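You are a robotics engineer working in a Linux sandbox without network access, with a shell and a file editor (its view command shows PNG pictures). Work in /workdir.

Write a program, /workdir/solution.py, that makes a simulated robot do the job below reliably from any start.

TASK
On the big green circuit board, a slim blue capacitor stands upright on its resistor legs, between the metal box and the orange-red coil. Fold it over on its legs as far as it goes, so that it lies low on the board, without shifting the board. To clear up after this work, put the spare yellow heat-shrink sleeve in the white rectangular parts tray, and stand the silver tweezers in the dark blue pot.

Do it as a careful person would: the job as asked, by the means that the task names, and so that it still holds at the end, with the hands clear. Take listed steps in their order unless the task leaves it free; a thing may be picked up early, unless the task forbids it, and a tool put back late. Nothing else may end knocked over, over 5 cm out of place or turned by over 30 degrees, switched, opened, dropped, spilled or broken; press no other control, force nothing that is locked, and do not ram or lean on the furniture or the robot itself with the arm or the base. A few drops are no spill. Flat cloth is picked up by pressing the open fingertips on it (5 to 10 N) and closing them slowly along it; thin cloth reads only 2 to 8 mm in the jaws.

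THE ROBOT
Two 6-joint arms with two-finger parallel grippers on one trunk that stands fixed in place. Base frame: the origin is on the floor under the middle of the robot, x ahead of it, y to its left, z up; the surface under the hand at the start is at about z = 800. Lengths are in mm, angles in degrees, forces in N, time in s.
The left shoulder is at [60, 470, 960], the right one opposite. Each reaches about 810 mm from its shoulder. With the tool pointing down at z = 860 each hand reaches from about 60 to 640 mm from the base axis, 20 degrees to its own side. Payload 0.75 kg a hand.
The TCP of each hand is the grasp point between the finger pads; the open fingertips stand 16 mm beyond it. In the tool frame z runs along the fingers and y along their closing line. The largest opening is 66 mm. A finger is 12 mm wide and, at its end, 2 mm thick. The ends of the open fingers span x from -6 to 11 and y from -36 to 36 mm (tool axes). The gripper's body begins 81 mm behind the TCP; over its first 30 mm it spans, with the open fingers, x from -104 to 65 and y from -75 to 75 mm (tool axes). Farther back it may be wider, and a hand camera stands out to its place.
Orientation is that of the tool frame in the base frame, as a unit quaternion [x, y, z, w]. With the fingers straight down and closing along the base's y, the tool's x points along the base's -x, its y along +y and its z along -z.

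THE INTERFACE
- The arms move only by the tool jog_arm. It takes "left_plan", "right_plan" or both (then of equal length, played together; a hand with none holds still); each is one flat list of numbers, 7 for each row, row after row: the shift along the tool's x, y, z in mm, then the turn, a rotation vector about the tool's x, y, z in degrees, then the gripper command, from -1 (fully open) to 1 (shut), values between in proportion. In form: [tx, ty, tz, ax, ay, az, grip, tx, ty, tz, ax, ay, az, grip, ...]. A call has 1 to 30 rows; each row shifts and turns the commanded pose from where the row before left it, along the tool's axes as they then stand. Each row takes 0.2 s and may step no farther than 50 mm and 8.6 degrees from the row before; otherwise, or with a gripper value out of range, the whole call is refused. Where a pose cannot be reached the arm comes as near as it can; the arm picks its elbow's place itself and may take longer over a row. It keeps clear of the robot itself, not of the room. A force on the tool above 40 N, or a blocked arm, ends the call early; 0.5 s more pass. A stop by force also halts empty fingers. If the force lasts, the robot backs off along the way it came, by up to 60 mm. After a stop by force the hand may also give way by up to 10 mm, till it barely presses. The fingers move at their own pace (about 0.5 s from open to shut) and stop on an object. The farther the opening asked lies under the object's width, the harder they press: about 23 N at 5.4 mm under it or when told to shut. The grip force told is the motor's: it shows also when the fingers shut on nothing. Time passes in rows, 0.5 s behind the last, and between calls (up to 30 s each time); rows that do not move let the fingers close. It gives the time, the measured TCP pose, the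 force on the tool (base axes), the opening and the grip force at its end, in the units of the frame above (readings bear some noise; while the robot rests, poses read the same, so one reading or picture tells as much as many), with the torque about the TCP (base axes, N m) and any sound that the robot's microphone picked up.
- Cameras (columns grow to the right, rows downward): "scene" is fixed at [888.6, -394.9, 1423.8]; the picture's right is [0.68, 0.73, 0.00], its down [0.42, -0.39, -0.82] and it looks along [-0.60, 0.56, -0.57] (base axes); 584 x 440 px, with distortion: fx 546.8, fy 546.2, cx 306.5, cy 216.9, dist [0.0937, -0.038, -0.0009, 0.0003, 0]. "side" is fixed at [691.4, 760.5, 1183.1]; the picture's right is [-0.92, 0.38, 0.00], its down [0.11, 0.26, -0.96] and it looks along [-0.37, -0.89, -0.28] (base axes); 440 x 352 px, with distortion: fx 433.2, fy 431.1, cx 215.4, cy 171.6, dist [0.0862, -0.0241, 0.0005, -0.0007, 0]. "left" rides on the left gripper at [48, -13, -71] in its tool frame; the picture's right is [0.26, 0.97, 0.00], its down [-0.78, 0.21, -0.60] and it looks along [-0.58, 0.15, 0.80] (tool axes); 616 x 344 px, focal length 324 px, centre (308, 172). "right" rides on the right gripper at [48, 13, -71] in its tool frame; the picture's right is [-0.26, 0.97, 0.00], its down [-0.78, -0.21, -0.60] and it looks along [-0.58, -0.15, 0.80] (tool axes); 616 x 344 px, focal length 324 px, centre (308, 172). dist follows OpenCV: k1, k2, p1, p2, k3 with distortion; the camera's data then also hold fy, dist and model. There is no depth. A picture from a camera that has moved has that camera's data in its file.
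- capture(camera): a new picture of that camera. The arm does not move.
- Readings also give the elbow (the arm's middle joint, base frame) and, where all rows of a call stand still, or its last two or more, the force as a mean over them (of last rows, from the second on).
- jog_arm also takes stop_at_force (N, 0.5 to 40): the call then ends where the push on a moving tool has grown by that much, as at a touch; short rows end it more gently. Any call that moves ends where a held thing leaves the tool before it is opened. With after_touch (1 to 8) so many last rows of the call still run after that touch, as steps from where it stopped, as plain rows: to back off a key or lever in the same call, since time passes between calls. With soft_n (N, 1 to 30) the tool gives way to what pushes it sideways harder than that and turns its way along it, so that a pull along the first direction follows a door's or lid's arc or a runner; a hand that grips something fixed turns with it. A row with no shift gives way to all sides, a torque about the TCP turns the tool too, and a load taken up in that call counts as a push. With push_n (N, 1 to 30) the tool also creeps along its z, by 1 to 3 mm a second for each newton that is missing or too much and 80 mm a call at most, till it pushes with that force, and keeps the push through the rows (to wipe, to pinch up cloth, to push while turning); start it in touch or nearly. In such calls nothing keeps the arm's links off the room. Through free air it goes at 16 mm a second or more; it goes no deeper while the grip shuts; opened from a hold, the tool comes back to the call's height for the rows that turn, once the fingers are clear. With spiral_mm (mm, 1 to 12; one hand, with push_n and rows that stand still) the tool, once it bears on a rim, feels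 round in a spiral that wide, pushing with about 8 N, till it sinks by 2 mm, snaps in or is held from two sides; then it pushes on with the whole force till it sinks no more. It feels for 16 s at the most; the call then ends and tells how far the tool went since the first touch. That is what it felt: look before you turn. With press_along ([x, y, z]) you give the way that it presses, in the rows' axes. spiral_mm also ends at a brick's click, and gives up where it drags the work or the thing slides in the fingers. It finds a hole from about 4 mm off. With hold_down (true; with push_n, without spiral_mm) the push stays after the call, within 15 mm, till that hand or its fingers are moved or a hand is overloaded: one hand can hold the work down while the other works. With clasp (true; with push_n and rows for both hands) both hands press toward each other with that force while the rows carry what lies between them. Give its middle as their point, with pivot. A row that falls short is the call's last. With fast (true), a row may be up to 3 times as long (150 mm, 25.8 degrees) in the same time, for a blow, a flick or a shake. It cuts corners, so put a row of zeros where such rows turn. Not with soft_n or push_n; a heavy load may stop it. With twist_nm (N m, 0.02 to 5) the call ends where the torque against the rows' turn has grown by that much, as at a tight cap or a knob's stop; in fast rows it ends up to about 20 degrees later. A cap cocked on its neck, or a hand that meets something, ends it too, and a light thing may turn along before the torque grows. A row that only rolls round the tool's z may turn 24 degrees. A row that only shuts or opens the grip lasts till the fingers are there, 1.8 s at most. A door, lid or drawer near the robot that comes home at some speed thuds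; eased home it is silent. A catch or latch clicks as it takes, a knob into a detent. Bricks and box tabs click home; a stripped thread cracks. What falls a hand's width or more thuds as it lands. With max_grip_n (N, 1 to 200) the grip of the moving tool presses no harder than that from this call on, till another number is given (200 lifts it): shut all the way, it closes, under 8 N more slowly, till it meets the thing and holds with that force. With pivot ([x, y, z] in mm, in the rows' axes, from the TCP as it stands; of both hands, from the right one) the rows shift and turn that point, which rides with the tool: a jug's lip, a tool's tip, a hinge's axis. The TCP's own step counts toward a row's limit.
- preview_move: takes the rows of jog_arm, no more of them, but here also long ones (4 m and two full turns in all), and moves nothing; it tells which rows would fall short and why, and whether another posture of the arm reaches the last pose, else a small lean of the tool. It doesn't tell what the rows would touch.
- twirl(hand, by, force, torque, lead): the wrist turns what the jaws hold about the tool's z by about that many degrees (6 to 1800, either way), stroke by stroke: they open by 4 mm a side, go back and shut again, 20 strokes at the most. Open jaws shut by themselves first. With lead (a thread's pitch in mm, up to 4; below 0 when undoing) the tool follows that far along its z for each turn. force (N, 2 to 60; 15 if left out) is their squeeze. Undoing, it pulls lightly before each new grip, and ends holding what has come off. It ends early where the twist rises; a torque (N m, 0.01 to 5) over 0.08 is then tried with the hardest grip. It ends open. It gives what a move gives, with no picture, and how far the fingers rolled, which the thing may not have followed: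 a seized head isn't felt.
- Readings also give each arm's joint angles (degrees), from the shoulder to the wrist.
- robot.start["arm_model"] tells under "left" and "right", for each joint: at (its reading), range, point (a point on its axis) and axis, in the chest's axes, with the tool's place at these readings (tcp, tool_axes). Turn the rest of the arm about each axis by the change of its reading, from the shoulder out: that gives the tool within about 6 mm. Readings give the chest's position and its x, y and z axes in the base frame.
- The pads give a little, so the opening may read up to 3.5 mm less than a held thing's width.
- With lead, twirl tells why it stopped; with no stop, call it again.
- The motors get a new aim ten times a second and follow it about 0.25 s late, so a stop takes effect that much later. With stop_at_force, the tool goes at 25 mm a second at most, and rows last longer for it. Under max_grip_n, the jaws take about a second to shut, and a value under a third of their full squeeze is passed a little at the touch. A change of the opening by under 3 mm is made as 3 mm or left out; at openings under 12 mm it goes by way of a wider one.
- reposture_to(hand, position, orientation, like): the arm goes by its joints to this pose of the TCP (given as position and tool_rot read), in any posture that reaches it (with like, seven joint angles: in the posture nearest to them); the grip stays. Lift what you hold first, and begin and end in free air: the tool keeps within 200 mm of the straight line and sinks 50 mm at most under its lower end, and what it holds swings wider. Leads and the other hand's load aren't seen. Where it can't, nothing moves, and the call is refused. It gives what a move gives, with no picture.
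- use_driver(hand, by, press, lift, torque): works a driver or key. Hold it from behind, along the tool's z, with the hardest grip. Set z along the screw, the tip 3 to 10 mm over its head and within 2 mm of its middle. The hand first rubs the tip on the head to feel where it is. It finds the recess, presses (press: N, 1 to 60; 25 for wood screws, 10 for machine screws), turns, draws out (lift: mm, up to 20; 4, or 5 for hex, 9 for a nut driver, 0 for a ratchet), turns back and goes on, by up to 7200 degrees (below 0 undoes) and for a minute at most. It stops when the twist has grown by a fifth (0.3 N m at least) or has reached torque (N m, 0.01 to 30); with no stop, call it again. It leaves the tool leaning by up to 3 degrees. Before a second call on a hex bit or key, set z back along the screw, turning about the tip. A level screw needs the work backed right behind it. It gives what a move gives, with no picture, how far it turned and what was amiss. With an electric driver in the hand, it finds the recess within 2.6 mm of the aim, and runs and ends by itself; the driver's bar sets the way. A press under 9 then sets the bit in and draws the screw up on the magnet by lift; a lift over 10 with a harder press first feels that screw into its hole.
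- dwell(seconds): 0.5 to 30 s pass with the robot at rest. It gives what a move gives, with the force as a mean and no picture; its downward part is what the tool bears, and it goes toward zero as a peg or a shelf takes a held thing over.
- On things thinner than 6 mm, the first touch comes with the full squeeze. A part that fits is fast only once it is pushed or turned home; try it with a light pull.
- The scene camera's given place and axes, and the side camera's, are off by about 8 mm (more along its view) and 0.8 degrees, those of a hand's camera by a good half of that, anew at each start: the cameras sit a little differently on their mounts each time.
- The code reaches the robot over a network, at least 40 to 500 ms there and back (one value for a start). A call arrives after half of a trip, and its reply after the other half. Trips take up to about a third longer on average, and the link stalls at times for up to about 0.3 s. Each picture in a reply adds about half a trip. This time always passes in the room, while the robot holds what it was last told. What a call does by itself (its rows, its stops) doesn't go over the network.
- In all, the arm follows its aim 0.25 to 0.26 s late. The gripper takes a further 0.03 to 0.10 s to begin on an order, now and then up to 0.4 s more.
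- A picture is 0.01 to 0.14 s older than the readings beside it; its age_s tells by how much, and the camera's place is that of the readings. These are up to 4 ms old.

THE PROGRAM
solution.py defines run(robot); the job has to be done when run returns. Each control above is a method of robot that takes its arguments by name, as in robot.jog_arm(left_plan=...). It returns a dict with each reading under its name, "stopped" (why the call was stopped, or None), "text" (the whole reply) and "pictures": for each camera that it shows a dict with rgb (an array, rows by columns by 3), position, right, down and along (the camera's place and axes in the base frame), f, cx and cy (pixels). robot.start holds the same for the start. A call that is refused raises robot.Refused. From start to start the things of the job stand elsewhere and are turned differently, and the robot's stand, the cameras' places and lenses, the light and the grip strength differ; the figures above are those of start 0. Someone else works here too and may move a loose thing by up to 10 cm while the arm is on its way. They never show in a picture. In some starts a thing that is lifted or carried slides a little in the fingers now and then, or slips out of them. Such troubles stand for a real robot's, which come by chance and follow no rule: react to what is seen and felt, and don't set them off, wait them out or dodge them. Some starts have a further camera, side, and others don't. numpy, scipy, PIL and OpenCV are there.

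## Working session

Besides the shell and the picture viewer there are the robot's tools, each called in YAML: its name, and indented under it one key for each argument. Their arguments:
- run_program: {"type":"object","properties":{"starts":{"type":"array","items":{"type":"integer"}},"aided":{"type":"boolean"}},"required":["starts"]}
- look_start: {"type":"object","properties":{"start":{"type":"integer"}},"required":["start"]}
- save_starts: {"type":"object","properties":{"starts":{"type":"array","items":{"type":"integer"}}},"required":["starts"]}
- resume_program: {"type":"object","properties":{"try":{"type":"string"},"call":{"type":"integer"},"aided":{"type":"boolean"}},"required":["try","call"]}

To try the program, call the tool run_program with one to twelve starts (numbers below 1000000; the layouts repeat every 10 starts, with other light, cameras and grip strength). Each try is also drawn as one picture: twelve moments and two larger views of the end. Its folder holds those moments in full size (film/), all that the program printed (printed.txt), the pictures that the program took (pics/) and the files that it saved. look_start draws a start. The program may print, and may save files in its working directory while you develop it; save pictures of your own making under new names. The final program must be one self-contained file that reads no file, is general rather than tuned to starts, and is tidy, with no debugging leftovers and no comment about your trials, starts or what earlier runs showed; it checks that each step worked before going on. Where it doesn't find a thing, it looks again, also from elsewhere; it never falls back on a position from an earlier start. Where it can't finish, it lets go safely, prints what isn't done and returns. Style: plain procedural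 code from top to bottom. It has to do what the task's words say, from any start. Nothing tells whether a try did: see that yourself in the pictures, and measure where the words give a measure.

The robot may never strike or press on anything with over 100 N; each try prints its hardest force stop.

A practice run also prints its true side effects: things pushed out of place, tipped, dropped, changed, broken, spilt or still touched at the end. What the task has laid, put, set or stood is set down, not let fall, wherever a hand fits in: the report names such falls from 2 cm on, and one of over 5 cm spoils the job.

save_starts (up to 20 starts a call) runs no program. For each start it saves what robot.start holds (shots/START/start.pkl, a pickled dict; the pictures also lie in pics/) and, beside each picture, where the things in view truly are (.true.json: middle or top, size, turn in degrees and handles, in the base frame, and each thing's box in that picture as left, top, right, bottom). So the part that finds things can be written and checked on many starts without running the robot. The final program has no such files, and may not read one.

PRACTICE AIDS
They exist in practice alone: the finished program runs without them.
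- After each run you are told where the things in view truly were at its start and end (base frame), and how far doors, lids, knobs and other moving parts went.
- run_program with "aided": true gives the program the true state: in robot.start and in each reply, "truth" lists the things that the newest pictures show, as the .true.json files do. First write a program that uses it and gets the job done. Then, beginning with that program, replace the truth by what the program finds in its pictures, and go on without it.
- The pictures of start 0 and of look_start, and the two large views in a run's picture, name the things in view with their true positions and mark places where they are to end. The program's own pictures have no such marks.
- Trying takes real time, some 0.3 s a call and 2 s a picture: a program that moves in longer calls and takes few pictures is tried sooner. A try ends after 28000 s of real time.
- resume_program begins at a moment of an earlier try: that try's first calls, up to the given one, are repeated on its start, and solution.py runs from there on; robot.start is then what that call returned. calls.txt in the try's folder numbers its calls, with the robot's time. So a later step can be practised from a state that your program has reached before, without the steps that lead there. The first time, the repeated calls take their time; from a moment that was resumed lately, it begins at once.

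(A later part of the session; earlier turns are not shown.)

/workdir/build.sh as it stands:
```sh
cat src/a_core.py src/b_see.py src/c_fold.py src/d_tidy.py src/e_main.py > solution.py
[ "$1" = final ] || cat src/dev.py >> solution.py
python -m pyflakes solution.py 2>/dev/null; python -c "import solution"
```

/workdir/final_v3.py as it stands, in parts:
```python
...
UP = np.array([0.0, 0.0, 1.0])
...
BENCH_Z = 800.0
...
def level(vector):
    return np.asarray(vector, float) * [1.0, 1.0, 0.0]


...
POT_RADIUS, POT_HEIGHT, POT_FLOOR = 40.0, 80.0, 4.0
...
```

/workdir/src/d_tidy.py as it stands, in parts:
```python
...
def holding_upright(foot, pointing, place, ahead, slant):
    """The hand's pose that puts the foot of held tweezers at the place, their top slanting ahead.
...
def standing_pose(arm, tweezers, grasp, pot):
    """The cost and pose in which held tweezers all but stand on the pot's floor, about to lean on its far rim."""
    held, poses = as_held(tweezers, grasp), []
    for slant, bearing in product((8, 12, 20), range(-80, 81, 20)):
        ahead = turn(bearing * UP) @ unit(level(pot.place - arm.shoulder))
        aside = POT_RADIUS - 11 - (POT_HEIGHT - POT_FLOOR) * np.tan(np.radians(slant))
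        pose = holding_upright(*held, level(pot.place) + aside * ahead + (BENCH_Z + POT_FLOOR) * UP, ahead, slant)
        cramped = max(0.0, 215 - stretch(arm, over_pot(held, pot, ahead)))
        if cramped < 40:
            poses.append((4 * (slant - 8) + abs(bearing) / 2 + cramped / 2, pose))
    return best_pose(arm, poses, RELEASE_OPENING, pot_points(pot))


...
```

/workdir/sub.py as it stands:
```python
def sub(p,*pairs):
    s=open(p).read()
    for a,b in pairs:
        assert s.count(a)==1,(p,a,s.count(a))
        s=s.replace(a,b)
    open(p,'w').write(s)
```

run_program:
  starts: [106,103]
  aided: true

```text
start 106: the program ran to its end; ended at 157 s after 90 calls; force stops 0; side effects: none; picture: runs/059_start106/film.png
truly, at the start (base frame, mm): upright blue capacitor middle [663.0, 161.0, 824.0], turned to -0.0 degrees (shut 0.0, open 68.0); wide heat-shrink sleeve middle [410.0, 270.0, 803.0], turned -90.0 degrees; white parts tray top [380.0, 150.0, 803.0], turned -90.0 degrees; curved tweezers middle [347.0, -11.0, 801.0], turned -104.0 degrees; tool pot middle [388.0, -204.0, 840.0], turned 53.0 degrees; tweezers leaf middle [347.0, -11.0, 805.0], turned to 5.0 degrees (shut 5.0, open 0.0); cement resistor middle [362.0, 150.0, 806.0], turned -96.0 degrees; cement resistor middle [386.0, 150.0, 806.0], turned -82.0 degrees; white parts tray middle [380.0, 150.0, 807.0], turned -90.0 degrees; one-amp ceramic fuse middle [416.0, 166.0, 806.0], turned -90.0 degrees; two-amp ceramic fuse middle [410.0, 136.0, 806.0], turned -70.0 degrees; wide heat-shrink sleeve middle [534.0, -72.0, 805.0], turned -80.0 degrees; thin heat-shrink sleeve middle [538.0, -2.0, 803.0], turned -70.0 degrees; solid-core audio wire middle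 [580.0, -122.0, 803.0], turned -90.0 degrees; test cartridge middle [546.0, -240.0, 809.0], turned -90.0 degrees; processor chip middle [600.0, 8.0, 811.0], turned -90.0 degrees
truly, at the end (base frame, mm): upright blue capacitor middle [663.0, 161.0, 824.0], turned to -0.0 degrees (shut 0.0, open 68.0); wide heat-shrink sleeve middle [410.0, 270.0, 803.0], turned -90.0 degrees; white parts tray top [380.0, 150.0, 803.0], turned -90.0 degrees; curved tweezers middle [389.0, -188.0, 854.0], turned 28.0 degrees; tool pot middle [389.0, -203.0, 840.0], turned 54.0 degrees; tweezers leaf middle [391.0, -186.0, 852.0], turned to 5.0 degrees (shut 5.0, open 0.0); flux brush middle [559.0, 395.0, 807.0], turned -28.0 degrees; iron cord middle [599.0, -400.0, 806.0]; block battery middle [593.0, -566.0, 808.0], turned 105.0 degrees; test cartridge middle [546.0, -240.0, 809.0], turned -90.0 degrees; red test lead middle [546.0, -688.0, 806.0]; one-amp ceramic fuse middle [416.0, 166.0, 806.0], turned -90.0 degrees; cement resistor middle [362.0, 150.0, 806.0], turned -96.0 degrees; cement resistor middle [386.0, 150.0, 806.0], turned -82.0 degrees; white parts tray middle [380.0, 150.0, 807.0], turned -90.0 degrees; solvent dish middle [650.0, 435.0, 815.0], turned -90.0 degrees
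truly, parts that move: upright blue capacitor turns from 0 (shut) to 68 (open) degrees: -0 at the start, -0 to -0 on the way, -0 at the end; tweezers leaf turns from 5 (shut) to 0 (open) degrees: 5 at the start, 4 to 5 on the way, 5 at the end; phase trimmer wheel turns from -130 (shut) to 130 (open) degrees: -0 at the start, -0 to -0 on the way, -0 at the end; hue trimmer wheel turns from -130 (shut) to 130 (open) degrees: -0 at the start, -0 to -0 on the way, -0 at the end; board power switch slides from 0 (shut) to 6 (open) mm: 0 at the start, 0 to 0 on the way, 0 at the end; reset button slides from 0 (shut) to 2 (open) mm: -0 at the start, -0 to -0 on the way, -0 at the end
30 unfinished the left hand is badly placed for the tweezers and the pot
55 last tweezers 0.84
63 picked True 8.2 ('z 803.3', array([-3.7, -7.9]), 31)
held (array([56.7,  0. , 35. ]), array([ 0.9, -0. ,  0.5]))
64 tip [ 8.   3.1 97.5] room 69.1 ([388.0, -204.0, 840.0], 53.0)
67 tip [ 7.5  0.2 95.5] room 64.0 ([388.0, -204.0, 840.0], 53.0)
71 tip [20.   0.9  2.7] room 11.8 ([388.0, -204.0, 840.0], 53.0)
74 STOP right stopped in row 6 (right hand): the held thing left the tool; the comma
74 tip [ 24.5   1.3 -11.3] room 1.7 ([388.0, -204.0, 840.0], 54.0)
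77 tip [ 24.4   1.3 -11.4] room 0.5 ([389.0, -203.0, 840.0], 54.0)
80 tip [-14.4   0.7 109.4] room 73.8 ([389.0, -203.0, 840.0], 54.0)
83 tip [-14.   -1.6 110.5] room 74.0 ([389.0, -203.0, 840.0], 54.0)
86 tip [ 8.4  0.1 93.7] room 66.9 ([389.0, -203.0, 840.0], 54.0)
90 in pot True [389.0, -188.0, 854.0]
Done: stand the tweezers in the pot

start 103: the program ran to its end; ended at 141 s after 69 calls; force stops 0; side effects: none; picture: runs/059_start103/film.png
truly, at the start (base frame, mm): upright blue capacitor middle [663.0, 161.0, 824.0], turned to -0.0 degrees (shut 0.0, open 68.0); wide heat-shrink sleeve middle [410.0, 270.0, 803.0], turned -90.0 degrees; white parts tray top [380.0, 150.0, 803.0], turned -90.0 degrees; curved tweezers middle [302.0, 24.0, 801.0], turned -131.0 degrees; tool pot middle [424.0, 44.0, 840.0], turned 168.0 degrees; tweezers leaf middle [302.0, 24.0, 805.0], turned to 5.0 degrees (shut 5.0, open 0.0); cement resistor middle [362.0, 150.0, 806.0], turned -96.0 degrees; cement resistor middle [386.0, 150.0, 806.0], turned -82.0 degrees; white parts tray middle [380.0, 150.0, 807.0], turned -90.0 degrees; two-amp ceramic fuse middle [410.0, 136.0, 806.0], turned -70.0 degrees; one-amp ceramic fuse middle [416.0, 166.0, 806.0], turned -90.0 degrees; wide heat-shrink sleeve middle [534.0, -72.0, 805.0], turned -80.0 degrees; thin heat-shrink sleeve middle [538.0, -2.0, 803.0], turned -70.0 degrees; processor chip middle [600.0, 8.0, 811.0], turned -90.0 degrees; solid-core audio wire middle [580.0, -122.0, 803.0], turned -90.0 degrees; board power switch middle [612.0, -44.0, 816.0], slid to 0.0 (shut 0.0, open 6.0)
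truly, at the end (base frame, mm): upright blue capacitor middle [663.0, 161.0, 824.0], turned to -0.0 degrees (shut 0.0, open 68.0); wide heat-shrink sleeve middle [410.0, 270.0, 803.0], turned -90.0 degrees; white parts tray top [380.0, 150.0, 803.0], turned -90.0 degrees; curved tweezers middle [430.0, 36.0, 851.0], turned -35.0 degrees; tool pot middle [424.0, 44.0, 840.0], turned 168.0 degrees; flux brush middle [559.0, 395.0, 807.0], turned -28.0 degrees; iron cord middle [599.0, -400.0, 806.0]; block battery middle [593.0, -566.0, 808.0], turned 105.0 degrees; red test lead middle [546.0, -688.0, 806.0]; one-amp ceramic fuse middle [416.0, 166.0, 806.0], turned -90.0 degrees; cement resistor middle [362.0, 150.0, 806.0], turned -96.0 degrees; test cartridge middle [546.0, -240.0, 809.0], turned -90.0 degrees; cement resistor middle [386.0, 150.0, 806.0], turned -82.0 degrees; white parts tray middle [380.0, 150.0, 807.0], turned -90.0 degrees; solvent dish middle [650.0, 435.0, 815.0], turned -90.0 degrees; black test lead middle [579.0, -700.0, 809.0]
truly, parts that move: upright blue capacitor turns from 0 (shut) to 68 (open) degrees: -0 at the start, -0 to -0 on the way, -0 at the end; tweezers leaf turns from 5 (shut) to 0 (open) degrees: 5 at the start, 4.9 to 5 on the way, 5 at the end; board power switch slides from 0 (shut) to 6 (open) mm: 0 at the start, 0 to 0 on the way, 0 at the end; phase trimmer wheel turns from -130 (shut) to 130 (open) degrees: -0 at the start, -0 to -0 on the way, -0 at the end; hue trimmer wheel turns from -130 (shut) to 130 (open) degrees: -0 at the start, -0 to -0 on the way, -0 at the end
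35 last tweezers 0.85
42 picked True 8.5 ('z 802.2', array([-5.6, -7.8]), 30)
held (array([58.1, -0. , 34.4]), array([ 0.9, -0. ,  0.5]))
43 tip [  8.8  -5.1 101.1] room 72.4 ([424.0, 44.0, 840.0], 168.0)
46 tip [ 8.1  0.7 97.6] room 65.5 ([424.0, 44.0, 840.0], 168.0)
50 tip [24.7  0.5  4.3] room 11.6 ([424.0, 44.0, 840.0], 168.0)
53 tip [28.1  0.  -7.1] room 4.6 ([424.0, 44.0, 840.0], 168.0)
56 tip [28.6  0.3 -7.3] room 4.5 ([424.0, 44.0, 840.0], 168.0)
59 tip [-12.    2.4 112.8] room 75.7 ([424.0, 44.0, 840.0], 168.0)
62 tip [-11.5   3.9 115.3] room 77.9 ([424.0, 44.0, 840.0], 168.0)
65 tip [ 8.2 -1.1 94.6] room 67.7 ([424.0, 44.0, 840.0], 168.0)
69 in pot True [430.0, 36.0, 851.0]
Done: stand the tweezers in the pot
```

```bash
cd /workdir && cat > solution.py <<'E'
def run(robot):
    print(robot.start.get("stopped"), robot.start.get("right_position"), robot.start.get("right_opening"))
    T = robot.capture(camera="scene")["truth"] + robot.capture(camera="right")["truth"]
    for name in ("tool pot", "curved"):
        print([{k: t[k] for k in t if k in ("centre", "yaw", "tilt", "foot_top_z")} for t in T if name in t["name"]][:1])
E
```

```text
(no output)
```

resume_program:
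  try: "058_start106"
  call: 140
  aided: true

```text
start 106: the program ran to its end; ended at 307 s after 2 calls; force stops 0; side effects: none; picture: runs/060_start106/film.png
truly, at the start (base frame, mm): upright blue capacitor middle [663.0, 161.0, 824.0], turned to -0.0 degrees (shut 0.0, open 68.0); wide heat-shrink sleeve middle [410.0, 270.0, 803.0], turned -90.0 degrees; white parts tray top [380.0, 150.0, 803.0], turned -90.0 degrees; curved tweezers middle [347.0, -11.0, 801.0], turned -104.0 degrees; tool pot middle [388.0, -204.0, 840.0], turned 53.0 degrees; tweezers leaf middle [347.0, -11.0, 805.0], turned to 5.0 degrees (shut 5.0, open 0.0); cement resistor middle [362.0, 150.0, 806.0], turned -96.0 degrees; cement resistor middle [386.0, 150.0, 806.0], turned -82.0 degrees; white parts tray middle [380.0, 150.0, 807.0], turned -90.0 degrees; one-amp ceramic fuse middle [416.0, 166.0, 806.0], turned -90.0 degrees; two-amp ceramic fuse middle [410.0, 136.0, 806.0], turned -70.0 degrees; wide heat-shrink sleeve middle [534.0, -72.0, 805.0], turned -80.0 degrees; thin heat-shrink sleeve middle [538.0, -2.0, 803.0], turned -70.0 degrees; solid-core audio wire middle [580.0, -122.0, 803.0], turned -90.0 degrees; test cartridge middle [546.0, -240.0, 809.0], turned -90.0 degrees; processor chip middle [600.0, 8.0, 811.0], turned -90.0 degrees
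truly, at the end (base frame, mm): upright blue capacitor middle [680.0, 161.0, 813.0], turned to 68.0 degrees (shut 0.0, open 68.0); wide heat-shrink sleeve middle [344.0, 162.0, 807.0], turned 162.0 degrees; white parts tray top [378.0, 149.0, 803.0], turned -90.0 degrees; curved tweezers middle [389.0, -196.0, 851.0], turned 57.0 degrees; tool pot middle [390.0, -201.0, 840.0], turned 64.0 degrees; tweezers leaf middle [385.0, -194.0, 851.0], turned to 5.0 degrees (shut 5.0, open 0.0); test cartridge middle [546.0, -240.0, 809.0], turned -90.0 degrees; wide heat-shrink sleeve middle [534.0, -72.0, 805.0], turned -80.0 degrees; solid-core audio wire middle [580.0, -122.0, 803.0], turned -90.0 degrees; video upgrade board middle [618.0, -200.0, 804.0], turned -90.0 degrees; brown-banded pulled resistor middle [612.0, -284.0, 803.0], turned 60.0 degrees; thin heat-shrink sleeve middle [538.0, -2.0, 803.0], turned -70.0 degrees; processor chip middle [599.0, 8.0, 811.0], turned -90.0 degrees; barrel plug middle [670.0, -100.0, 807.0], turned -90.0 degrees; reset button middle [648.0, -44.0, 814.0], slid to -0.0 (shut 0.0, open 2.0); iron cord middle [599.0, -400.0, 806.0]
truly, parts that move: upright blue capacitor turns from 0 (shut) to 68 (open) degrees: -0 at the start, -0 to 68 on the way, 68 at the end; tweezers leaf turns from 5 (shut) to 0 (open) degrees: 5 at the start, 5 to 5 on the way, 5 at the end; phase trimmer wheel turns from -130 (shut) to 130 (open) degrees: -0 at the start, -0 to -0 on the way, 0 at the end; hue trimmer wheel turns from -130 (shut) to 130 (open) degrees: -0 at the start, -0 to -0 on the way, 0 at the end; reset button slides from 0 (shut) to 2 (open) mm: -0 at the start, -0 to -0 on the way, -0 at the end; fume fan switch slides from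 0 (shut) to 12 (open) mm: 0 at the start, 0 to 0 on the way, 0 at the end
stopped in row 7 (right hand): the held thing left the tool; the commanded pose is now the measured one [406.1, -204.6, 885.9] 0.0
[{'centre': [390.0, -201.0, 840.0], 'yaw': 64.0, 'tilt': 0, 'foot_top_z': [800.0, 880.0]}]
[{'centre': [389.0, -196.0, 851.0], 'yaw': 57.0, 'tilt': 92, 'foot_top_z': [804.0, 898.0]}]
```

```bash
cd /workdir && cp final_v3.py solution.py
```

```text
(no output)
```

```bash
cd /workdir && python - <<'E'
from sub import sub
sub('src/d_tidy.py',
('''        pose = holding_upright(*held, level(pot.place) + aside * ahead + (BENCH_Z + POT_FLOOR) * UP, ahead, slant)
''','''        pose = holding_upright(*held, level(pot.place) + aside * ahead + (BENCH_Z + POT_FLOOR + 3) * UP, ahead, slant)
'''))
E
sh build.sh final && awk 'length>120' solution.py; diff final_v3.py solution.py; cp solution.py final_v4.py; rm -rf src_bak_v4; cp -r src src_bak_v4
```

```text
1212c1212
<         pose = holding_upright(*held, level(pot.place) + aside * ahead + (BENCH_Z + POT_FLOOR) * UP, ahead, slant)
---
>         pose = holding_upright(*held, level(pot.place) + aside * ahead + (BENCH_Z + POT_FLOOR + 3) * UP, ahead, slant)
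```

run_program:
  starts: [210,211,212,213,214,215,216,217,218,219]

```text
start 210: the program ran to its end; ended at 309 s after 143 calls; force stops 0; side effects: none; picture: runs/061_start210/film.png
truly, at the start (base frame, mm): upright blue capacitor middle [663.0, 161.0, 824.0], turned to -0.0 degrees (shut 0.0, open 68.0); wide heat-shrink sleeve middle [410.0, 270.0, 803.0], turned -90.0 degrees; white parts tray top [380.0, 150.0, 803.0], turned -90.0 degrees; curved tweezers middle [358.0, 31.0, 801.0], turned 173.0 degrees; tool pot middle [443.0, -106.0, 840.0], turned 17.0 degrees; tweezers leaf middle [358.0, 31.0, 805.0], turned to 5.0 degrees (shut 5.0, open 0.0); one-amp ceramic fuse middle [416.0, 166.0, 806.0], turned -90.0 degrees; cement resistor middle [362.0, 150.0, 806.0], turned -96.0 degrees; cement resistor middle [386.0, 150.0, 806.0], turned -82.0 degrees; white parts tray middle [380.0, 150.0, 807.0], turned -90.0 degrees; two-amp ceramic fuse middle [410.0, 136.0, 806.0], turned -70.0 degrees; fine heat-shrink sleeve middle [510.0, -2.0, 803.0], turned -15.0 degrees; wide heat-shrink sleeve middle [534.0, -72.0, 805.0], turned -80.0 degrees; thin heat-shrink sleeve middle [538.0, -2.0, 803.0], turned -70.0 degrees; flux brush middle [559.0, 395.0, 807.0], turned -28.0 degrees; video chip middle [609.0, 172.0, 811.0], turned -90.0 degrees
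truly, at the end (base frame, mm): upright blue capacitor middle [680.0, 161.0, 813.0], turned to 68.0 degrees (shut 0.0, open 68.0); wide heat-shrink sleeve middle [346.0, 160.0, 806.0], turned 172.0 degrees; white parts tray top [379.0, 150.0, 803.0], turned -90.0 degrees; curved tweezers middle [450.0, -113.0, 851.0], turned -55.0 degrees; tool pot middle [443.0, -106.0, 840.0], turned 17.0 degrees; flux brush middle [559.0, 395.0, 807.0], turned -28.0 degrees; iron cord middle [599.0, -400.0, 806.0]; block battery middle [593.0, -566.0, 808.0], turned 105.0 degrees; one-amp ceramic fuse middle [415.0, 166.0, 806.0], turned -90.0 degrees; cement resistor middle [362.0, 150.0, 806.0], turned -96.0 degrees; cement resistor middle [385.0, 150.0, 806.0], turned -82.0 degrees; white parts tray middle [379.0, 150.0, 807.0], turned -90.0 degrees; red test lead middle [546.0, -688.0, 806.0]; test cartridge middle [546.0, -240.0, 809.0], turned -90.0 degrees; two-amp ceramic fuse middle [409.0, 136.0, 806.0], turned -69.0 degrees; black test lead middle [579.0, -700.0, 809.0]
truly, parts that move: upright blue capacitor turns from 0 (shut) to 68 (open) degrees: -0 at the start, -0 to 68 on the way, 68 at the end; tweezers leaf turns from 5 (shut) to 0 (open) degrees: 5 at the start, 4.7 to 5 on the way, 5 at the end; phase trimmer wheel turns from -130 (shut) to 130 (open) degrees: -0 at the start, -0 to -0 on the way, -0 at the end; hue trimmer wheel turns from -130 (shut) to 130 (open) degrees: -0 at the start, -0 to -0 on the way, -0 at the end; board power switch slides from 0 (shut) to 6 (open) mm: 0 at the start, 0 to 0.1 on the way, 0.1 at the end; channel switch slides from 0 (shut) to 5 (open) mm: 0 at the start, 0 to 0.1 on the way, 0.1 at the end; reset button slides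 from 0 (shut) to 2 (open) mm: -0 at the start, -0 to -0 on the way, -0 at the end
Done: fold the capacitor over
Done: put the sleeve in the tray
Done: stand the tweezers in the pot

start 211: the program ran to its end; ended at 303 s after 138 calls; force stops 0; side effects: none; picture: runs/061_start211/film.png
truly, at the start (base frame, mm): upright blue capacitor middle [663.0, 161.0, 824.0], turned to -0.0 degrees (shut 0.0, open 68.0); wide heat-shrink sleeve middle [410.0, 270.0, 803.0], turned -90.0 degrees; white parts tray top [380.0, 150.0, 803.0], turned -90.0 degrees; curved tweezers middle [336.0, 26.0, 801.0], turned -164.0 degrees; tool pot middle [374.0, -86.0, 840.0], turned -68.0 degrees; tweezers leaf middle [335.0, 26.0, 805.0], turned to 5.0 degrees (shut 5.0, open 0.0); one-amp ceramic fuse middle [416.0, 166.0, 806.0], turned -90.0 degrees; cement resistor middle [362.0, 150.0, 806.0], turned -96.0 degrees; cement resistor middle [386.0, 150.0, 806.0], turned -82.0 degrees; white parts tray middle [380.0, 150.0, 807.0], turned -90.0 degrees; two-amp ceramic fuse middle [410.0, 136.0, 806.0], turned -70.0 degrees; fine heat-shrink sleeve middle [510.0, -2.0, 803.0], turned -15.0 degrees; thin heat-shrink sleeve middle [516.0, -32.0, 803.0], turned -125.0 degrees; flux brush middle [559.0, 395.0, 807.0], turned -28.0 degrees; wide heat-shrink sleeve middle [534.0, -72.0, 805.0], turned -80.0 degrees; thin heat-shrink sleeve middle [538.0, -2.0, 803.0], turned -70.0 degrees
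truly, at the end (base frame, mm): upright blue capacitor middle [680.0, 160.0, 813.0], turned to 68.0 degrees (shut 0.0, open 68.0); wide heat-shrink sleeve middle [349.0, 162.0, 806.0], turned 171.0 degrees; white parts tray top [382.0, 149.0, 803.0], turned -90.0 degrees; curved tweezers middle [377.0, -91.0, 849.0], turned -66.0 degrees; tool pot middle [374.0, -86.0, 840.0], turned -68.0 degrees; flux brush middle [559.0, 395.0, 807.0], turned -28.0 degrees; iron cord middle [599.0, -400.0, 806.0]; block battery middle [593.0, -566.0, 808.0], turned 105.0 degrees; one-amp ceramic fuse middle [419.0, 165.0, 806.0], turned -90.0 degrees; cement resistor middle [365.0, 149.0, 806.0], turned -96.0 degrees; cement resistor middle [389.0, 149.0, 806.0], turned -82.0 degrees; white parts tray middle [382.0, 149.0, 807.0], turned -90.0 degrees; red test lead middle [546.0, -688.0, 806.0]; solvent dish middle [650.0, 435.0, 815.0], turned -90.0 degrees; test cartridge middle [546.0, -240.0, 809.0], turned -90.0 degrees; two-amp ceramic fuse middle [412.0, 135.0, 806.0], turned -70.0 degrees
truly, parts that move: upright blue capacitor turns from 0 (shut) to 68 (open) degrees: -0 at the start, -0 to 68 on the way, 68 at the end; tweezers leaf turns from 5 (shut) to 0 (open) degrees: 5 at the start, 4.6 to 5 on the way, 5 at the end; phase trimmer wheel turns from -130 (shut) to 130 (open) degrees: -0 at the start, -0 to -0 on the way, 0 at the end; hue trimmer wheel turns from -130 (shut) to 130 (open) degrees: -0 at the start, -0 to -0 on the way, 0 at the end; channel switch slides from 0 (shut) to 5 (open) mm: 0 at the start, 0 to 0 on the way, 0 at the end; board power switch slides from 0 (shut) to 6 (open) mm: 0 at the start, 0 to 0 on the way, 0 at the end; reset button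 slides from 0 (shut) to 2 (open) mm: -0 at the start, -0 to -0 on the way, -0 at the end
Done: fold the capacitor over
Done: put the sleeve in the tray
Done: stand the tweezers in the pot

start 212: the program ran to its end; ended at 399 s after 178 calls; force stops 0; side effects: none; picture: runs/061_start212/film.png
truly, at the start (base frame, mm): upright blue capacitor middle [663.0, 111.0, 824.0], turned to -0.0 degrees (shut 0.0, open 68.0); wide heat-shrink sleeve middle [410.0, 220.0, 803.0], turned -90.0 degrees; white parts tray top [380.0, 100.0, 803.0], turned -90.0 degrees; curved tweezers middle [403.0, -45.0, 801.0], turned 18.0 degrees; tool pot middle [406.0, -245.0, 840.0], turned -177.0 degrees; tweezers leaf middle [404.0, -45.0, 805.0], turned to 5.0 degrees (shut 5.0, open 0.0); cement resistor middle [362.0, 100.0, 806.0], turned -96.0 degrees; one-amp ceramic fuse middle [416.0, 116.0, 806.0], turned -90.0 degrees; cement resistor middle [386.0, 100.0, 806.0], turned -82.0 degrees; white parts tray middle [380.0, 100.0, 807.0], turned -90.0 degrees; two-amp ceramic fuse middle [410.0, 86.0, 806.0], turned -70.0 degrees; fine heat-shrink sleeve middle [510.0, -52.0, 803.0], turned -15.0 degrees; wide heat-shrink sleeve middle [534.0, -122.0, 805.0], turned -80.0 degrees; flux brush middle [559.0, 345.0, 807.0], turned -28.0 degrees; thin heat-shrink sleeve middle [538.0, -52.0, 803.0], turned -70.0 degrees; video chip middle [609.0, 122.0, 811.0], turned -90.0 degrees
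truly, at the end (base frame, mm): upright blue capacitor middle [680.0, 110.0, 813.0], turned to 68.0 degrees (shut 0.0, open 68.0); wide heat-shrink sleeve middle [342.0, 85.0, 807.0], turned -169.0 degrees; white parts tray top [377.0, 98.0, 803.0], turned -90.0 degrees; curved tweezers middle [410.0, -241.0, 849.0], turned 34.0 degrees; tool pot middle [406.0, -245.0, 840.0], turned -177.0 degrees; tweezers leaf middle [413.0, -244.0, 848.0], turned to 5.0 degrees (shut 5.0, open 0.0); iron cord middle [599.0, -450.0, 806.0]; test cartridge middle [546.0, -291.0, 809.0], turned -90.0 degrees; block battery middle [593.0, -616.0, 808.0], turned 105.0 degrees; flux brush middle [559.0, 345.0, 807.0], turned -28.0 degrees; red test lead middle [546.0, -738.0, 806.0]; wand cable middle [648.0, 539.0, 807.0]; solvent dish middle [650.0, 385.0, 815.0], turned -90.0 degrees; soldering iron middle [722.0, -470.0, 840.0], turned -90.0 degrees; block battery middle [668.0, -585.0, 808.0], turned 80.0 degrees; video upgrade board middle [618.0, -251.0, 804.0], turned -90.0 degrees
truly, parts that move: upright blue capacitor turns from 0 (shut) to 68 (open) degrees: -0 at the start, -0 to 68 on the way, 68 at the end; tweezers leaf turns from 5 (shut) to 0 (open) degrees: 5 at the start, 3.5 to 5 on the way, 5 at the end; phase trimmer wheel turns from -130 (shut) to 130 (open) degrees: -0 at the start, -0 to -0 on the way, -0 at the end; hue trimmer wheel turns from -130 (shut) to 130 (open) degrees: -0 at the start, -0 to -0 on the way, -0 at the end; channel switch slides from 0 (shut) to 5 (open) mm: 0 at the start, 0 to 0 on the way, 0 at the end; board power switch slides from 0 (shut) to 6 (open) mm: 0 at the start, 0 to 0.1 on the way, 0 at the end; reset button slides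 from 0 (shut) to 2 (open) mm: -0 at the start, -0 to -0 on the way, -0 at the end
Done: fold the capacitor over
Done: put the sleeve in the tray
Done: stand the tweezers in the pot

start 213: the program ran to its end; ended at 329 s after 146 calls; force stops 0; side effects: none; picture: runs/061_start213/film.png
truly, at the start (base frame, mm): upright blue capacitor middle [663.0, 161.0, 824.0], turned to -0.0 degrees (shut 0.0, open 68.0); wide heat-shrink sleeve middle [410.0, 270.0, 803.0], turned -90.0 degrees; white parts tray top [380.0, 150.0, 803.0], turned -90.0 degrees; curved tweezers middle [302.0, 24.0, 801.0], turned -131.0 degrees; tool pot middle [424.0, 44.0, 840.0], turned 168.0 degrees; tweezers leaf middle [302.0, 24.0, 805.0], turned to 5.0 degrees (shut 5.0, open 0.0); cement resistor middle [362.0, 150.0, 806.0], turned -96.0 degrees; flux brush middle [559.0, 395.0, 807.0], turned -28.0 degrees; cement resistor middle [386.0, 150.0, 806.0], turned -82.0 degrees; white parts tray middle [380.0, 150.0, 807.0], turned -90.0 degrees; two-amp ceramic fuse middle [410.0, 136.0, 806.0], turned -70.0 degrees; one-amp ceramic fuse middle [416.0, 166.0, 806.0], turned -90.0 degrees; wide heat-shrink sleeve middle [534.0, -72.0, 805.0], turned -80.0 degrees; thin heat-shrink sleeve middle [538.0, -2.0, 803.0], turned -70.0 degrees; solvent dish middle [650.0, 435.0, 815.0], turned -90.0 degrees; video chip middle [609.0, 172.0, 811.0], turned -90.0 degrees
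truly, at the end (base frame, mm): upright blue capacitor middle [680.0, 161.0, 813.0], turned to 68.0 degrees (shut 0.0, open 68.0); wide heat-shrink sleeve middle [343.0, 163.0, 806.0], turned 167.0 degrees; white parts tray top [376.0, 151.0, 803.0], turned -90.0 degrees; curved tweezers middle [432.0, 38.0, 851.0], turned -52.0 degrees; tool pot middle [424.0, 44.0, 840.0], turned 168.0 degrees; flux brush middle [559.0, 395.0, 807.0], turned -28.0 degrees; block battery middle [593.0, -565.0, 808.0], turned 105.0 degrees; iron cord middle [599.0, -400.0, 806.0]; red test lead middle [547.0, -688.0, 806.0]; one-amp ceramic fuse middle [413.0, 167.0, 806.0], turned -90.0 degrees; cement resistor middle [359.0, 151.0, 806.0], turned -96.0 degrees; cement resistor middle [383.0, 151.0, 806.0], turned -82.0 degrees; white parts tray middle [376.0, 151.0, 807.0], turned -90.0 degrees; test cartridge middle [546.0, -240.0, 809.0], turned -90.0 degrees; solvent dish middle [650.0, 435.0, 815.0], turned -90.0 degrees; black test lead middle [579.0, -700.0, 809.0]
truly, parts that move: upright blue capacitor turns from 0 (shut) to 68 (open) degrees: -0 at the start, -0 to 68 on the way, 68 at the end; tweezers leaf turns from 5 (shut) to 0 (open) degrees: 5 at the start, 4.2 to 5 on the way, 5 at the end; phase trimmer wheel turns from -130 (shut) to 130 (open) degrees: -0 at the start, -0 to -0 on the way, 0 at the end; hue trimmer wheel turns from -130 (shut) to 130 (open) degrees: -0 at the start, -0 to -0 on the way, 0 at the end; channel switch slides from 0 (shut) to 5 (open) mm: 0 at the start, 0 to 0 on the way, 0 at the end; board power switch slides from 0 (shut) to 6 (open) mm: 0 at the start, 0 to 0 on the way, 0 at the end; reset button slides from 0 (shut) to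 2 (open) mm: -0 at the start, -0 to -0 on the way, -0 at the end
Done: fold the capacitor over
Done: put the sleeve in the tray
Done: stand the tweezers in the pot

start 214: the program ran to its end; ended at 306 s after 147 calls; force stops 1, the hardest at 40 N; side effects: none; picture: runs/061_start214/film.png
truly, at the start (base frame, mm): upright blue capacitor middle [663.0, 211.0, 824.0], turned to -0.0 degrees (shut 0.0, open 68.0); wide heat-shrink sleeve middle [410.0, 320.0, 803.0], turned -90.0 degrees; white parts tray top [380.0, 200.0, 803.0], turned -90.0 degrees; curved tweezers middle [363.0, 93.0, 801.0], turned 153.0 degrees; tool pot middle [357.0, -18.0, 840.0], turned 47.0 degrees; block battery middle [593.0, -515.0, 808.0], turned 105.0 degrees; red test lead middle [547.0, -638.0, 806.0]; iron cord middle [599.0, -350.0, 806.0]; black test lead middle [579.0, -650.0, 809.0]; block battery middle [668.0, -485.0, 808.0], turned 80.0 degrees; cement resistor middle [362.0, 200.0, 806.0], turned -96.0 degrees; cement resistor middle [386.0, 200.0, 806.0], turned -82.0 degrees; white parts tray middle [380.0, 200.0, 807.0], turned -90.0 degrees; soldering iron middle [723.0, -370.0, 840.0], turned -90.0 degrees; one-amp ceramic fuse middle [416.0, 216.0, 806.0], turned -90.0 degrees; two-amp ceramic fuse middle [410.0, 186.0, 806.0], turned -70.0 degrees
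truly, at the end (base frame, mm): upright blue capacitor middle [680.0, 211.0, 813.0], turned to 68.0 degrees (shut 0.0, open 68.0); wide heat-shrink sleeve middle [345.0, 213.0, 806.0], turned 168.0 degrees; white parts tray top [377.0, 199.0, 803.0], turned -90.0 degrees; curved tweezers middle [328.0, -4.0, 863.0], turned -69.0 degrees; tool pot middle [312.0, 22.0, 840.0], turned 46.0 degrees; flux brush middle [559.0, 445.0, 807.0], turned -28.0 degrees; one-amp ceramic fuse middle [414.0, 215.0, 806.0], turned -86.0 degrees; cement resistor middle [361.0, 199.0, 806.0], turned -96.0 degrees; cement resistor middle [383.0, 199.0, 806.0], turned -82.0 degrees; white parts tray middle [377.0, 199.0, 807.0], turned -90.0 degrees; block battery middle [593.0, -515.0, 808.0], turned 105.0 degrees; red test lead middle [547.0, -638.0, 806.0]; two-amp ceramic fuse middle [409.0, 185.0, 806.0], turned -70.0 degrees; iron cord middle [599.0, -350.0, 806.0]; black test lead middle [579.0, -650.0, 809.0]; block battery middle [668.0, -485.0, 808.0], turned 80.0 degrees
truly, parts that move: upright blue capacitor turns from 0 (shut) to 68 (open) degrees: -0 at the start, -0 to 68 on the way, 68 at the end; tweezers leaf turns from 5 (shut) to 0 (open) degrees: 5 at the start, 4.9 to 5 on the way, 5 at the end; phase trimmer wheel turns from -130 (shut) to 130 (open) degrees: -0 at the start, -0 to -0 on the way, 0 at the end; hue trimmer wheel turns from -130 (shut) to 130 (open) degrees: -0 at the start, -0 to -0 on the way, 0 at the end; board power switch slides from 0 (shut) to 6 (open) mm: 0 at the start, 0 to 0 on the way, 0 at the end; channel switch slides from 0 (shut) to 5 (open) mm: 0 at the start, 0 to 0 on the way, 0 at the end; reset button slides from 0 (shut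) to 2 (open) mm: -0 at the start, -0 to -0 on the way, -0 at the end
Done: fold the capacitor over
Done: put the sleeve in the tray
Done: stand the tweezers in the pot

start 215: the program ran to its end; ended at 307 s after 138 calls; force stops 1, the hardest at 40 N; side effects: none; picture: runs/061_start215/film.png
truly, at the start (base frame, mm): upright blue capacitor middle [663.0, 161.0, 824.0], turned to -0.0 degrees (shut 0.0, open 68.0); wide heat-shrink sleeve middle [410.0, 270.0, 803.0], turned -90.0 degrees; white parts tray top [380.0, 150.0, 803.0], turned -90.0 degrees; curved tweezers middle [361.0, -8.0, 801.0], turned 170.0 degrees; tool pot middle [328.0, -119.0, 840.0], turned -137.0 degrees; tweezers leaf middle [362.0, -8.0, 805.0], turned to 5.0 degrees (shut 5.0, open 0.0); cement resistor middle [362.0, 150.0, 806.0], turned -96.0 degrees; cement resistor middle [386.0, 150.0, 806.0], turned -82.0 degrees; white parts tray middle [380.0, 150.0, 807.0], turned -90.0 degrees; one-amp ceramic fuse middle [416.0, 166.0, 806.0], turned -90.0 degrees; two-amp ceramic fuse middle [410.0, 136.0, 806.0], turned -70.0 degrees; wide heat-shrink sleeve middle [534.0, -72.0, 805.0], turned -80.0 degrees; thin heat-shrink sleeve middle [538.0, -2.0, 803.0], turned -70.0 degrees; solid-core audio wire middle [580.0, -122.0, 803.0], turned -90.0 degrees; test cartridge middle [546.0, -240.0, 809.0], turned -90.0 degrees; board power switch middle [612.0, -44.0, 816.0], slid to 0.0 (shut 0.0, open 6.0)
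truly, at the end (base frame, mm): upright blue capacitor middle [680.0, 161.0, 813.0], turned to 68.0 degrees (shut 0.0, open 68.0); wide heat-shrink sleeve middle [346.0, 165.0, 806.0], turned 169.0 degrees; white parts tray top [380.0, 149.0, 803.0], turned -90.0 degrees; curved tweezers middle [331.0, -123.0, 848.0], turned -50.0 degrees; tool pot middle [328.0, -119.0, 840.0], turned -137.0 degrees; flux brush middle [559.0, 395.0, 807.0], turned -28.0 degrees; block battery middle [593.0, -566.0, 808.0], turned 105.0 degrees; iron cord middle [599.0, -400.0, 806.0]; red test lead middle [546.0, -688.0, 806.0]; one-amp ceramic fuse middle [416.0, 165.0, 806.0], turned -90.0 degrees; tweezers leaf middle [329.0, -126.0, 848.0], turned to 5.0 degrees (shut 5.0, open 0.0); cement resistor middle [362.0, 149.0, 806.0], turned -96.0 degrees; cement resistor middle [386.0, 149.0, 806.0], turned -82.0 degrees; white parts tray middle [380.0, 149.0, 807.0], turned -90.0 degrees; test cartridge middle [546.0, -240.0, 809.0], turned -90.0 degrees; solvent dish middle [650.0, 435.0, 815.0], turned -90.0 degrees
truly, parts that move: upright blue capacitor turns from 0 (shut) to 68 (open) degrees: -0 at the start, -0 to 68 on the way, 68 at the end; tweezers leaf turns from 5 (shut) to 0 (open) degrees: 5 at the start, 5 to 5 on the way, 5 at the end; board power switch slides from 0 (shut) to 6 (open) mm: 0 at the start, 0 to 0 on the way, 0 at the end; phase trimmer wheel turns from -130 (shut) to 130 (open) degrees: -0 at the start, -0 to -0 on the way, 0 at the end; hue trimmer wheel turns from -130 (shut) to 130 (open) degrees: -0 at the start, -0 to -0 on the way, 0 at the end; channel switch slides from 0 (shut) to 5 (open) mm: 0 at the start, 0 to 0 on the way, 0 at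 the end; reset button slides from 0 (shut) to 2 (open) mm: -0 at the start, -0 to -0 on the way, -0 at the end
Done: fold the capacitor over
Done: put the sleeve in the tray
Done: stand the tweezers in the pot

start 216: the program ran to its end; ended at 329 s after 147 calls; force stops 0; side effects: none; picture: runs/061_start216/film.png
truly, at the start (base frame, mm): upright blue capacitor middle [663.0, 161.0, 824.0], turned to -0.0 degrees (shut 0.0, open 68.0); wide heat-shrink sleeve middle [410.0, 270.0, 803.0], turned -90.0 degrees; white parts tray top [380.0, 150.0, 803.0], turned -90.0 degrees; curved tweezers middle [347.0, -11.0, 801.0], turned -104.0 degrees; tool pot middle [388.0, -204.0, 840.0], turned 53.0 degrees; tweezers leaf middle [347.0, -11.0, 805.0], turned to 5.0 degrees (shut 5.0, open 0.0); one-amp ceramic fuse middle [416.0, 166.0, 806.0], turned -90.0 degrees; cement resistor middle [362.0, 150.0, 806.0], turned -96.0 degrees; cement resistor middle [386.0, 150.0, 806.0], turned -82.0 degrees; white parts tray middle [380.0, 150.0, 807.0], turned -90.0 degrees; two-amp ceramic fuse middle [410.0, 136.0, 806.0], turned -70.0 degrees; fine heat-shrink sleeve middle [510.0, -2.0, 803.0], turned -15.0 degrees; wide heat-shrink sleeve middle [534.0, -72.0, 805.0], turned -80.0 degrees; flux brush middle [559.0, 395.0, 807.0], turned -28.0 degrees; thin heat-shrink sleeve middle [538.0, -2.0, 803.0], turned -70.0 degrees; video chip middle [609.0, 172.0, 811.0], turned -90.0 degrees
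truly, at the end (base frame, mm): upright blue capacitor middle [680.0, 161.0, 813.0], turned to 68.0 degrees (shut 0.0, open 68.0); wide heat-shrink sleeve middle [345.0, 166.0, 806.0], turned 160.0 degrees; white parts tray top [377.0, 151.0, 803.0], turned -90.0 degrees; curved tweezers middle [395.0, -197.0, 851.0], turned 34.0 degrees; tool pot middle [388.0, -204.0, 840.0], turned 54.0 degrees; tweezers leaf middle [393.0, -200.0, 853.0], turned to 5.0 degrees (shut 5.0, open 0.0); flux brush middle [559.0, 395.0, 807.0], turned -28.0 degrees; iron cord middle [599.0, -400.0, 806.0]; block battery middle [593.0, -566.0, 808.0], turned 105.0 degrees; test cartridge middle [546.0, -240.0, 809.0], turned -90.0 degrees; red test lead middle [546.0, -688.0, 806.0]; one-amp ceramic fuse middle [414.0, 167.0, 806.0], turned -90.0 degrees; cement resistor middle [359.0, 151.0, 806.0], turned -95.0 degrees; cement resistor middle [384.0, 151.0, 806.0], turned -81.0 degrees; white parts tray middle [377.0, 151.0, 807.0], turned -90.0 degrees; solvent dish middle [650.0, 435.0, 815.0], turned -90.0 degrees
truly, parts that move: upright blue capacitor turns from 0 (shut) to 68 (open) degrees: -0 at the start, -0 to 68 on the way, 68 at the end; tweezers leaf turns from 5 (shut) to 0 (open) degrees: 5 at the start, 4.7 to 5 on the way, 5 at the end; phase trimmer wheel turns from -130 (shut) to 130 (open) degrees: -0 at the start, -0 to -0 on the way, -0 at the end; hue trimmer wheel turns from -130 (shut) to 130 (open) degrees: -0 at the start, -0 to -0 on the way, -0 at the end; channel switch slides from 0 (shut) to 5 (open) mm: 0 at the start, 0 to 0 on the way, 0 at the end; board power switch slides from 0 (shut) to 6 (open) mm: 0 at the start, 0 to 0.1 on the way, 0.1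 at the end; reset button slides from 0 (shut) to 2 (open) mm: -0 at the start, -0 to -0 on the way, -0 at the end
Done: fold the capacitor over
Done: put the sleeve in the tray
Done: stand the tweezers in the pot

start 217: the program ran to its end; ended at 409 s after 183 calls; force stops 0; side effects: none; picture: runs/061_start217/film.png
truly, at the start (base frame, mm): upright blue capacitor middle [663.0, 111.0, 824.0], turned to -0.0 degrees (shut 0.0, open 68.0); wide heat-shrink sleeve middle [410.0, 220.0, 803.0], turned -90.0 degrees; white parts tray top [380.0, 100.0, 803.0], turned -90.0 degrees; curved tweezers middle [299.0, 35.0, 801.0], turned 91.0 degrees; tool pot middle [348.0, -247.0, 840.0], turned 53.0 degrees; tweezers leaf middle [299.0, 35.0, 805.0], turned to 5.0 degrees (shut 5.0, open 0.0); cement resistor middle [362.0, 100.0, 806.0], turned -96.0 degrees; cement resistor middle [386.0, 100.0, 806.0], turned -82.0 degrees; white parts tray middle [380.0, 100.0, 807.0], turned -90.0 degrees; one-amp ceramic fuse middle [416.0, 116.0, 806.0], turned -90.0 degrees; two-amp ceramic fuse middle [410.0, 86.0, 806.0], turned -70.0 degrees; wide heat-shrink sleeve middle [534.0, -122.0, 805.0], turned -80.0 degrees; thin heat-shrink sleeve middle [538.0, -52.0, 803.0], turned -70.0 degrees; processor chip middle [599.0, -42.0, 811.0], turned -90.0 degrees; solid-core audio wire middle [580.0, -172.0, 803.0], turned -90.0 degrees
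truly, at the end (base frame, mm): upright blue capacitor middle [680.0, 110.0, 813.0], turned to 68.0 degrees (shut 0.0, open 68.0); wide heat-shrink sleeve middle [345.0, 87.0, 806.0], turned -171.0 degrees; white parts tray top [381.0, 99.0, 803.0], turned -90.0 degrees; curved tweezers middle [369.0, -224.0, 863.0], turned -112.0 degrees; tool pot middle [348.0, -247.0, 840.0], turned 53.0 degrees; tweezers leaf middle [366.0, -226.0, 864.0], turned to 5.0 degrees (shut 5.0, open 0.0); iron cord middle [599.0, -450.0, 806.0]; test cartridge middle [546.0, -290.0, 809.0], turned -90.0 degrees; flux brush middle [559.0, 345.0, 807.0], turned -28.0 degrees; block battery middle [593.0, -616.0, 808.0], turned 105.0 degrees; wand cable middle [648.0, 539.0, 807.0]; red test lead middle [546.0, -738.0, 806.0]; solvent dish middle [650.0, 385.0, 815.0], turned -90.0 degrees; block battery middle [668.0, -585.0, 808.0], turned 80.0 degrees; soldering iron middle [722.0, -470.0, 840.0], turned -90.0 degrees
truly, parts that move: upright blue capacitor turns from 0 (shut) to 68 (open) degrees: -0 at the start, -0 to 68 on the way, 68 at the end; tweezers leaf turns from 5 (shut) to 0 (open) degrees: 5 at the start, 3.9 to 5 on the way, 5 at the end; phase trimmer wheel turns from -130 (shut) to 130 (open) degrees: -0 at the start, -0 to -0 on the way, 0 at the end; hue trimmer wheel turns from -130 (shut) to 130 (open) degrees: -0 at the start, -0 to -0 on the way, 0 at the end; channel switch slides from 0 (shut) to 5 (open) mm: 0 at the start, 0 to 0 on the way, 0 at the end; board power switch slides from 0 (shut) to 6 (open) mm: 0 at the start, 0 to 0 on the way, 0 at the end; reset button slides from 0 (shut) to 2 (open) mm: -0 at the start, -0 to -0 on the way, -0 at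 the end
Done: fold the capacitor over
Done: put the sleeve in the tray
Done: stand the tweezers in the pot

start 218: the program ran to its end; ended at 330 s after 148 calls; force stops 0; side effects: none; picture: runs/061_start218/film.png
truly, at the start (base frame, mm): upright blue capacitor middle [663.0, 161.0, 824.0], turned to -0.0 degrees (shut 0.0, open 68.0); wide heat-shrink sleeve middle [410.0, 270.0, 803.0], turned -90.0 degrees; white parts tray top [380.0, 150.0, 803.0], turned -90.0 degrees; curved tweezers middle [316.0, 3.0, 801.0], turned -100.0 degrees; tool pot middle [438.0, -191.0, 840.0], turned -26.0 degrees; cement resistor middle [362.0, 150.0, 806.0], turned -96.0 degrees; tweezers leaf middle [316.0, 3.0, 805.0], turned to 5.0 degrees (shut 5.0, open 0.0); cement resistor middle [386.0, 150.0, 806.0], turned -82.0 degrees; white parts tray middle [380.0, 150.0, 807.0], turned -90.0 degrees; one-amp ceramic fuse middle [416.0, 166.0, 806.0], turned -90.0 degrees; two-amp ceramic fuse middle [410.0, 136.0, 806.0], turned -70.0 degrees; wide heat-shrink sleeve middle [534.0, -72.0, 805.0], turned -80.0 degrees; thin heat-shrink sleeve middle [538.0, -2.0, 803.0], turned -70.0 degrees; video chip middle [609.0, 172.0, 811.0], turned -90.0 degrees; solid-core audio wire middle [580.0, -122.0, 803.0], turned -90.0 degrees; test cartridge middle [546.0, -240.0, 809.0], turned -90.0 degrees
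truly, at the end (base frame, mm): upright blue capacitor middle [680.0, 161.0, 813.0], turned to 68.0 degrees (shut 0.0, open 68.0); wide heat-shrink sleeve middle [345.0, 166.0, 806.0], turned 167.0 degrees; white parts tray top [379.0, 149.0, 803.0], turned -90.0 degrees; curved tweezers middle [466.0, -174.0, 864.0], turned 34.0 degrees; tool pot middle [438.0, -191.0, 840.0], turned -26.0 degrees; flux brush middle [559.0, 395.0, 807.0], turned -28.0 degrees; tweezers leaf middle [463.0, -177.0, 864.0], turned to 5.0 degrees (shut 5.0, open 0.0); iron cord middle [599.0, -400.0, 806.0]; block battery middle [593.0, -566.0, 808.0], turned 105.0 degrees; red test lead middle [546.0, -688.0, 806.0]; one-amp ceramic fuse middle [415.0, 165.0, 806.0], turned -90.0 degrees; test cartridge middle [546.0, -240.0, 809.0], turned -90.0 degrees; cement resistor middle [361.0, 149.0, 806.0], turned -96.0 degrees; cement resistor middle [385.0, 149.0, 806.0], turned -82.0 degrees; white parts tray middle [379.0, 149.0, 807.0], turned -90.0 degrees; solvent dish middle [650.0, 435.0, 815.0], turned -90.0 degrees
truly, parts that move: upright blue capacitor turns from 0 (shut) to 68 (open) degrees: -0 at the start, -0 to 68 on the way, 68 at the end; tweezers leaf turns from 5 (shut) to 0 (open) degrees: 5 at the start, 4.6 to 5 on the way, 5 at the end; phase trimmer wheel turns from -130 (shut) to 130 (open) degrees: -0 at the start, -0 to -0 on the way, -0 at the end; hue trimmer wheel turns from -130 (shut) to 130 (open) degrees: -0 at the start, -0 to -0 on the way, -0 at the end; channel switch slides from 0 (shut) to 5 (open) mm: 0 at the start, 0 to 0.1 on the way, 0 at the end; board power switch slides from 0 (shut) to 6 (open) mm: 0 at the start, 0 to 0 on the way, 0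 at the end; reset button slides from 0 (shut) to 2 (open) mm: -0 at the start, -0 to -0 on the way, -0 at the end
Done: fold the capacitor over
Done: put the sleeve in the tray
Done: stand the tweezers in the pot

start 219: the program ran to its end; ended at 380 s after 169 calls; force stops 0; side effects: none; picture: runs/061_start219/film.png
truly, at the start (base frame, mm): upright blue capacitor middle [663.0, 161.0, 824.0], turned to -0.0 degrees (shut 0.0, open 68.0); wide heat-shrink sleeve middle [410.0, 270.0, 803.0], turned -90.0 degrees; white parts tray top [380.0, 150.0, 803.0], turned -90.0 degrees; curved tweezers middle [471.0, 101.0, 801.0], turned -95.0 degrees; tool pot middle [434.0, -123.0, 840.0], turned 92.0 degrees; cement resistor middle [362.0, 150.0, 806.0], turned -96.0 degrees; cement resistor middle [386.0, 150.0, 806.0], turned -82.0 degrees; white parts tray middle [380.0, 150.0, 807.0], turned -90.0 degrees; two-amp ceramic fuse middle [410.0, 136.0, 806.0], turned -70.0 degrees; tweezers leaf middle [471.0, 101.0, 805.0], turned to 5.0 degrees (shut 5.0, open 0.0); one-amp ceramic fuse middle [416.0, 166.0, 806.0], turned -90.0 degrees; wide heat-shrink sleeve middle [534.0, -72.0, 805.0], turned -80.0 degrees; thin heat-shrink sleeve middle [538.0, -2.0, 803.0], turned -70.0 degrees; processor chip middle [600.0, 8.0, 811.0], turned -90.0 degrees; solid-core audio wire middle [581.0, -122.0, 803.0], turned -90.0 degrees; test cartridge middle [546.0, -240.0, 809.0], turned -90.0 degrees
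truly, at the end (base frame, mm): upright blue capacitor middle [680.0, 161.0, 813.0], turned to 68.0 degrees (shut 0.0, open 68.0); wide heat-shrink sleeve middle [349.0, 163.0, 806.0], turned 160.0 degrees; white parts tray top [380.0, 150.0, 803.0], turned -90.0 degrees; curved tweezers middle [451.0, -149.0, 863.0], turned -41.0 degrees; tool pot middle [434.0, -123.0, 840.0], turned 92.0 degrees; flux brush middle [559.0, 395.0, 807.0], turned -28.0 degrees; iron cord middle [599.0, -400.0, 806.0]; block battery middle [593.0, -565.0, 808.0], turned 105.0 degrees; tweezers leaf middle [448.0, -147.0, 864.0], turned to 5.0 degrees (shut 5.0, open 0.0); red test lead middle [547.0, -688.0, 806.0]; one-amp ceramic fuse middle [416.0, 166.0, 806.0], turned -90.0 degrees; cement resistor middle [362.0, 150.0, 806.0], turned -96.0 degrees; test cartridge middle [546.0, -240.0, 809.0], turned -90.0 degrees; cement resistor middle [386.0, 150.0, 806.0], turned -82.0 degrees; white parts tray middle [380.0, 150.0, 807.0], turned -90.0 degrees; solvent dish middle [650.0, 435.0, 815.0], turned -90.0 degrees
truly, parts that move: upright blue capacitor turns from 0 (shut) to 68 (open) degrees: -0 at the start, -0 to 68 on the way, 68 at the end; tweezers leaf turns from 5 (shut) to 0 (open) degrees: 5 at the start, 5 to 5 on the way, 5 at the end; phase trimmer wheel turns from -130 (shut) to 130 (open) degrees: -0 at the start, -0 to -0 on the way, -0 at the end; hue trimmer wheel turns from -130 (shut) to 130 (open) degrees: -0 at the start, -0 to -0 on the way, -0 at the end; channel switch slides from 0 (shut) to 5 (open) mm: 0 at the start, 0 to 0.1 on the way, 0.1 at the end; board power switch slides from 0 (shut) to 6 (open) mm: 0 at the start, 0 to 0.1 on the way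, 0.1 at the end; reset button slides from 0 (shut) to 2 (open) mm: -0 at the start, -0 to -0 on the way, -0 at the end
Done: fold the capacitor over
Done: put the sleeve in the tray
Done: stand the tweezers in the pot
```

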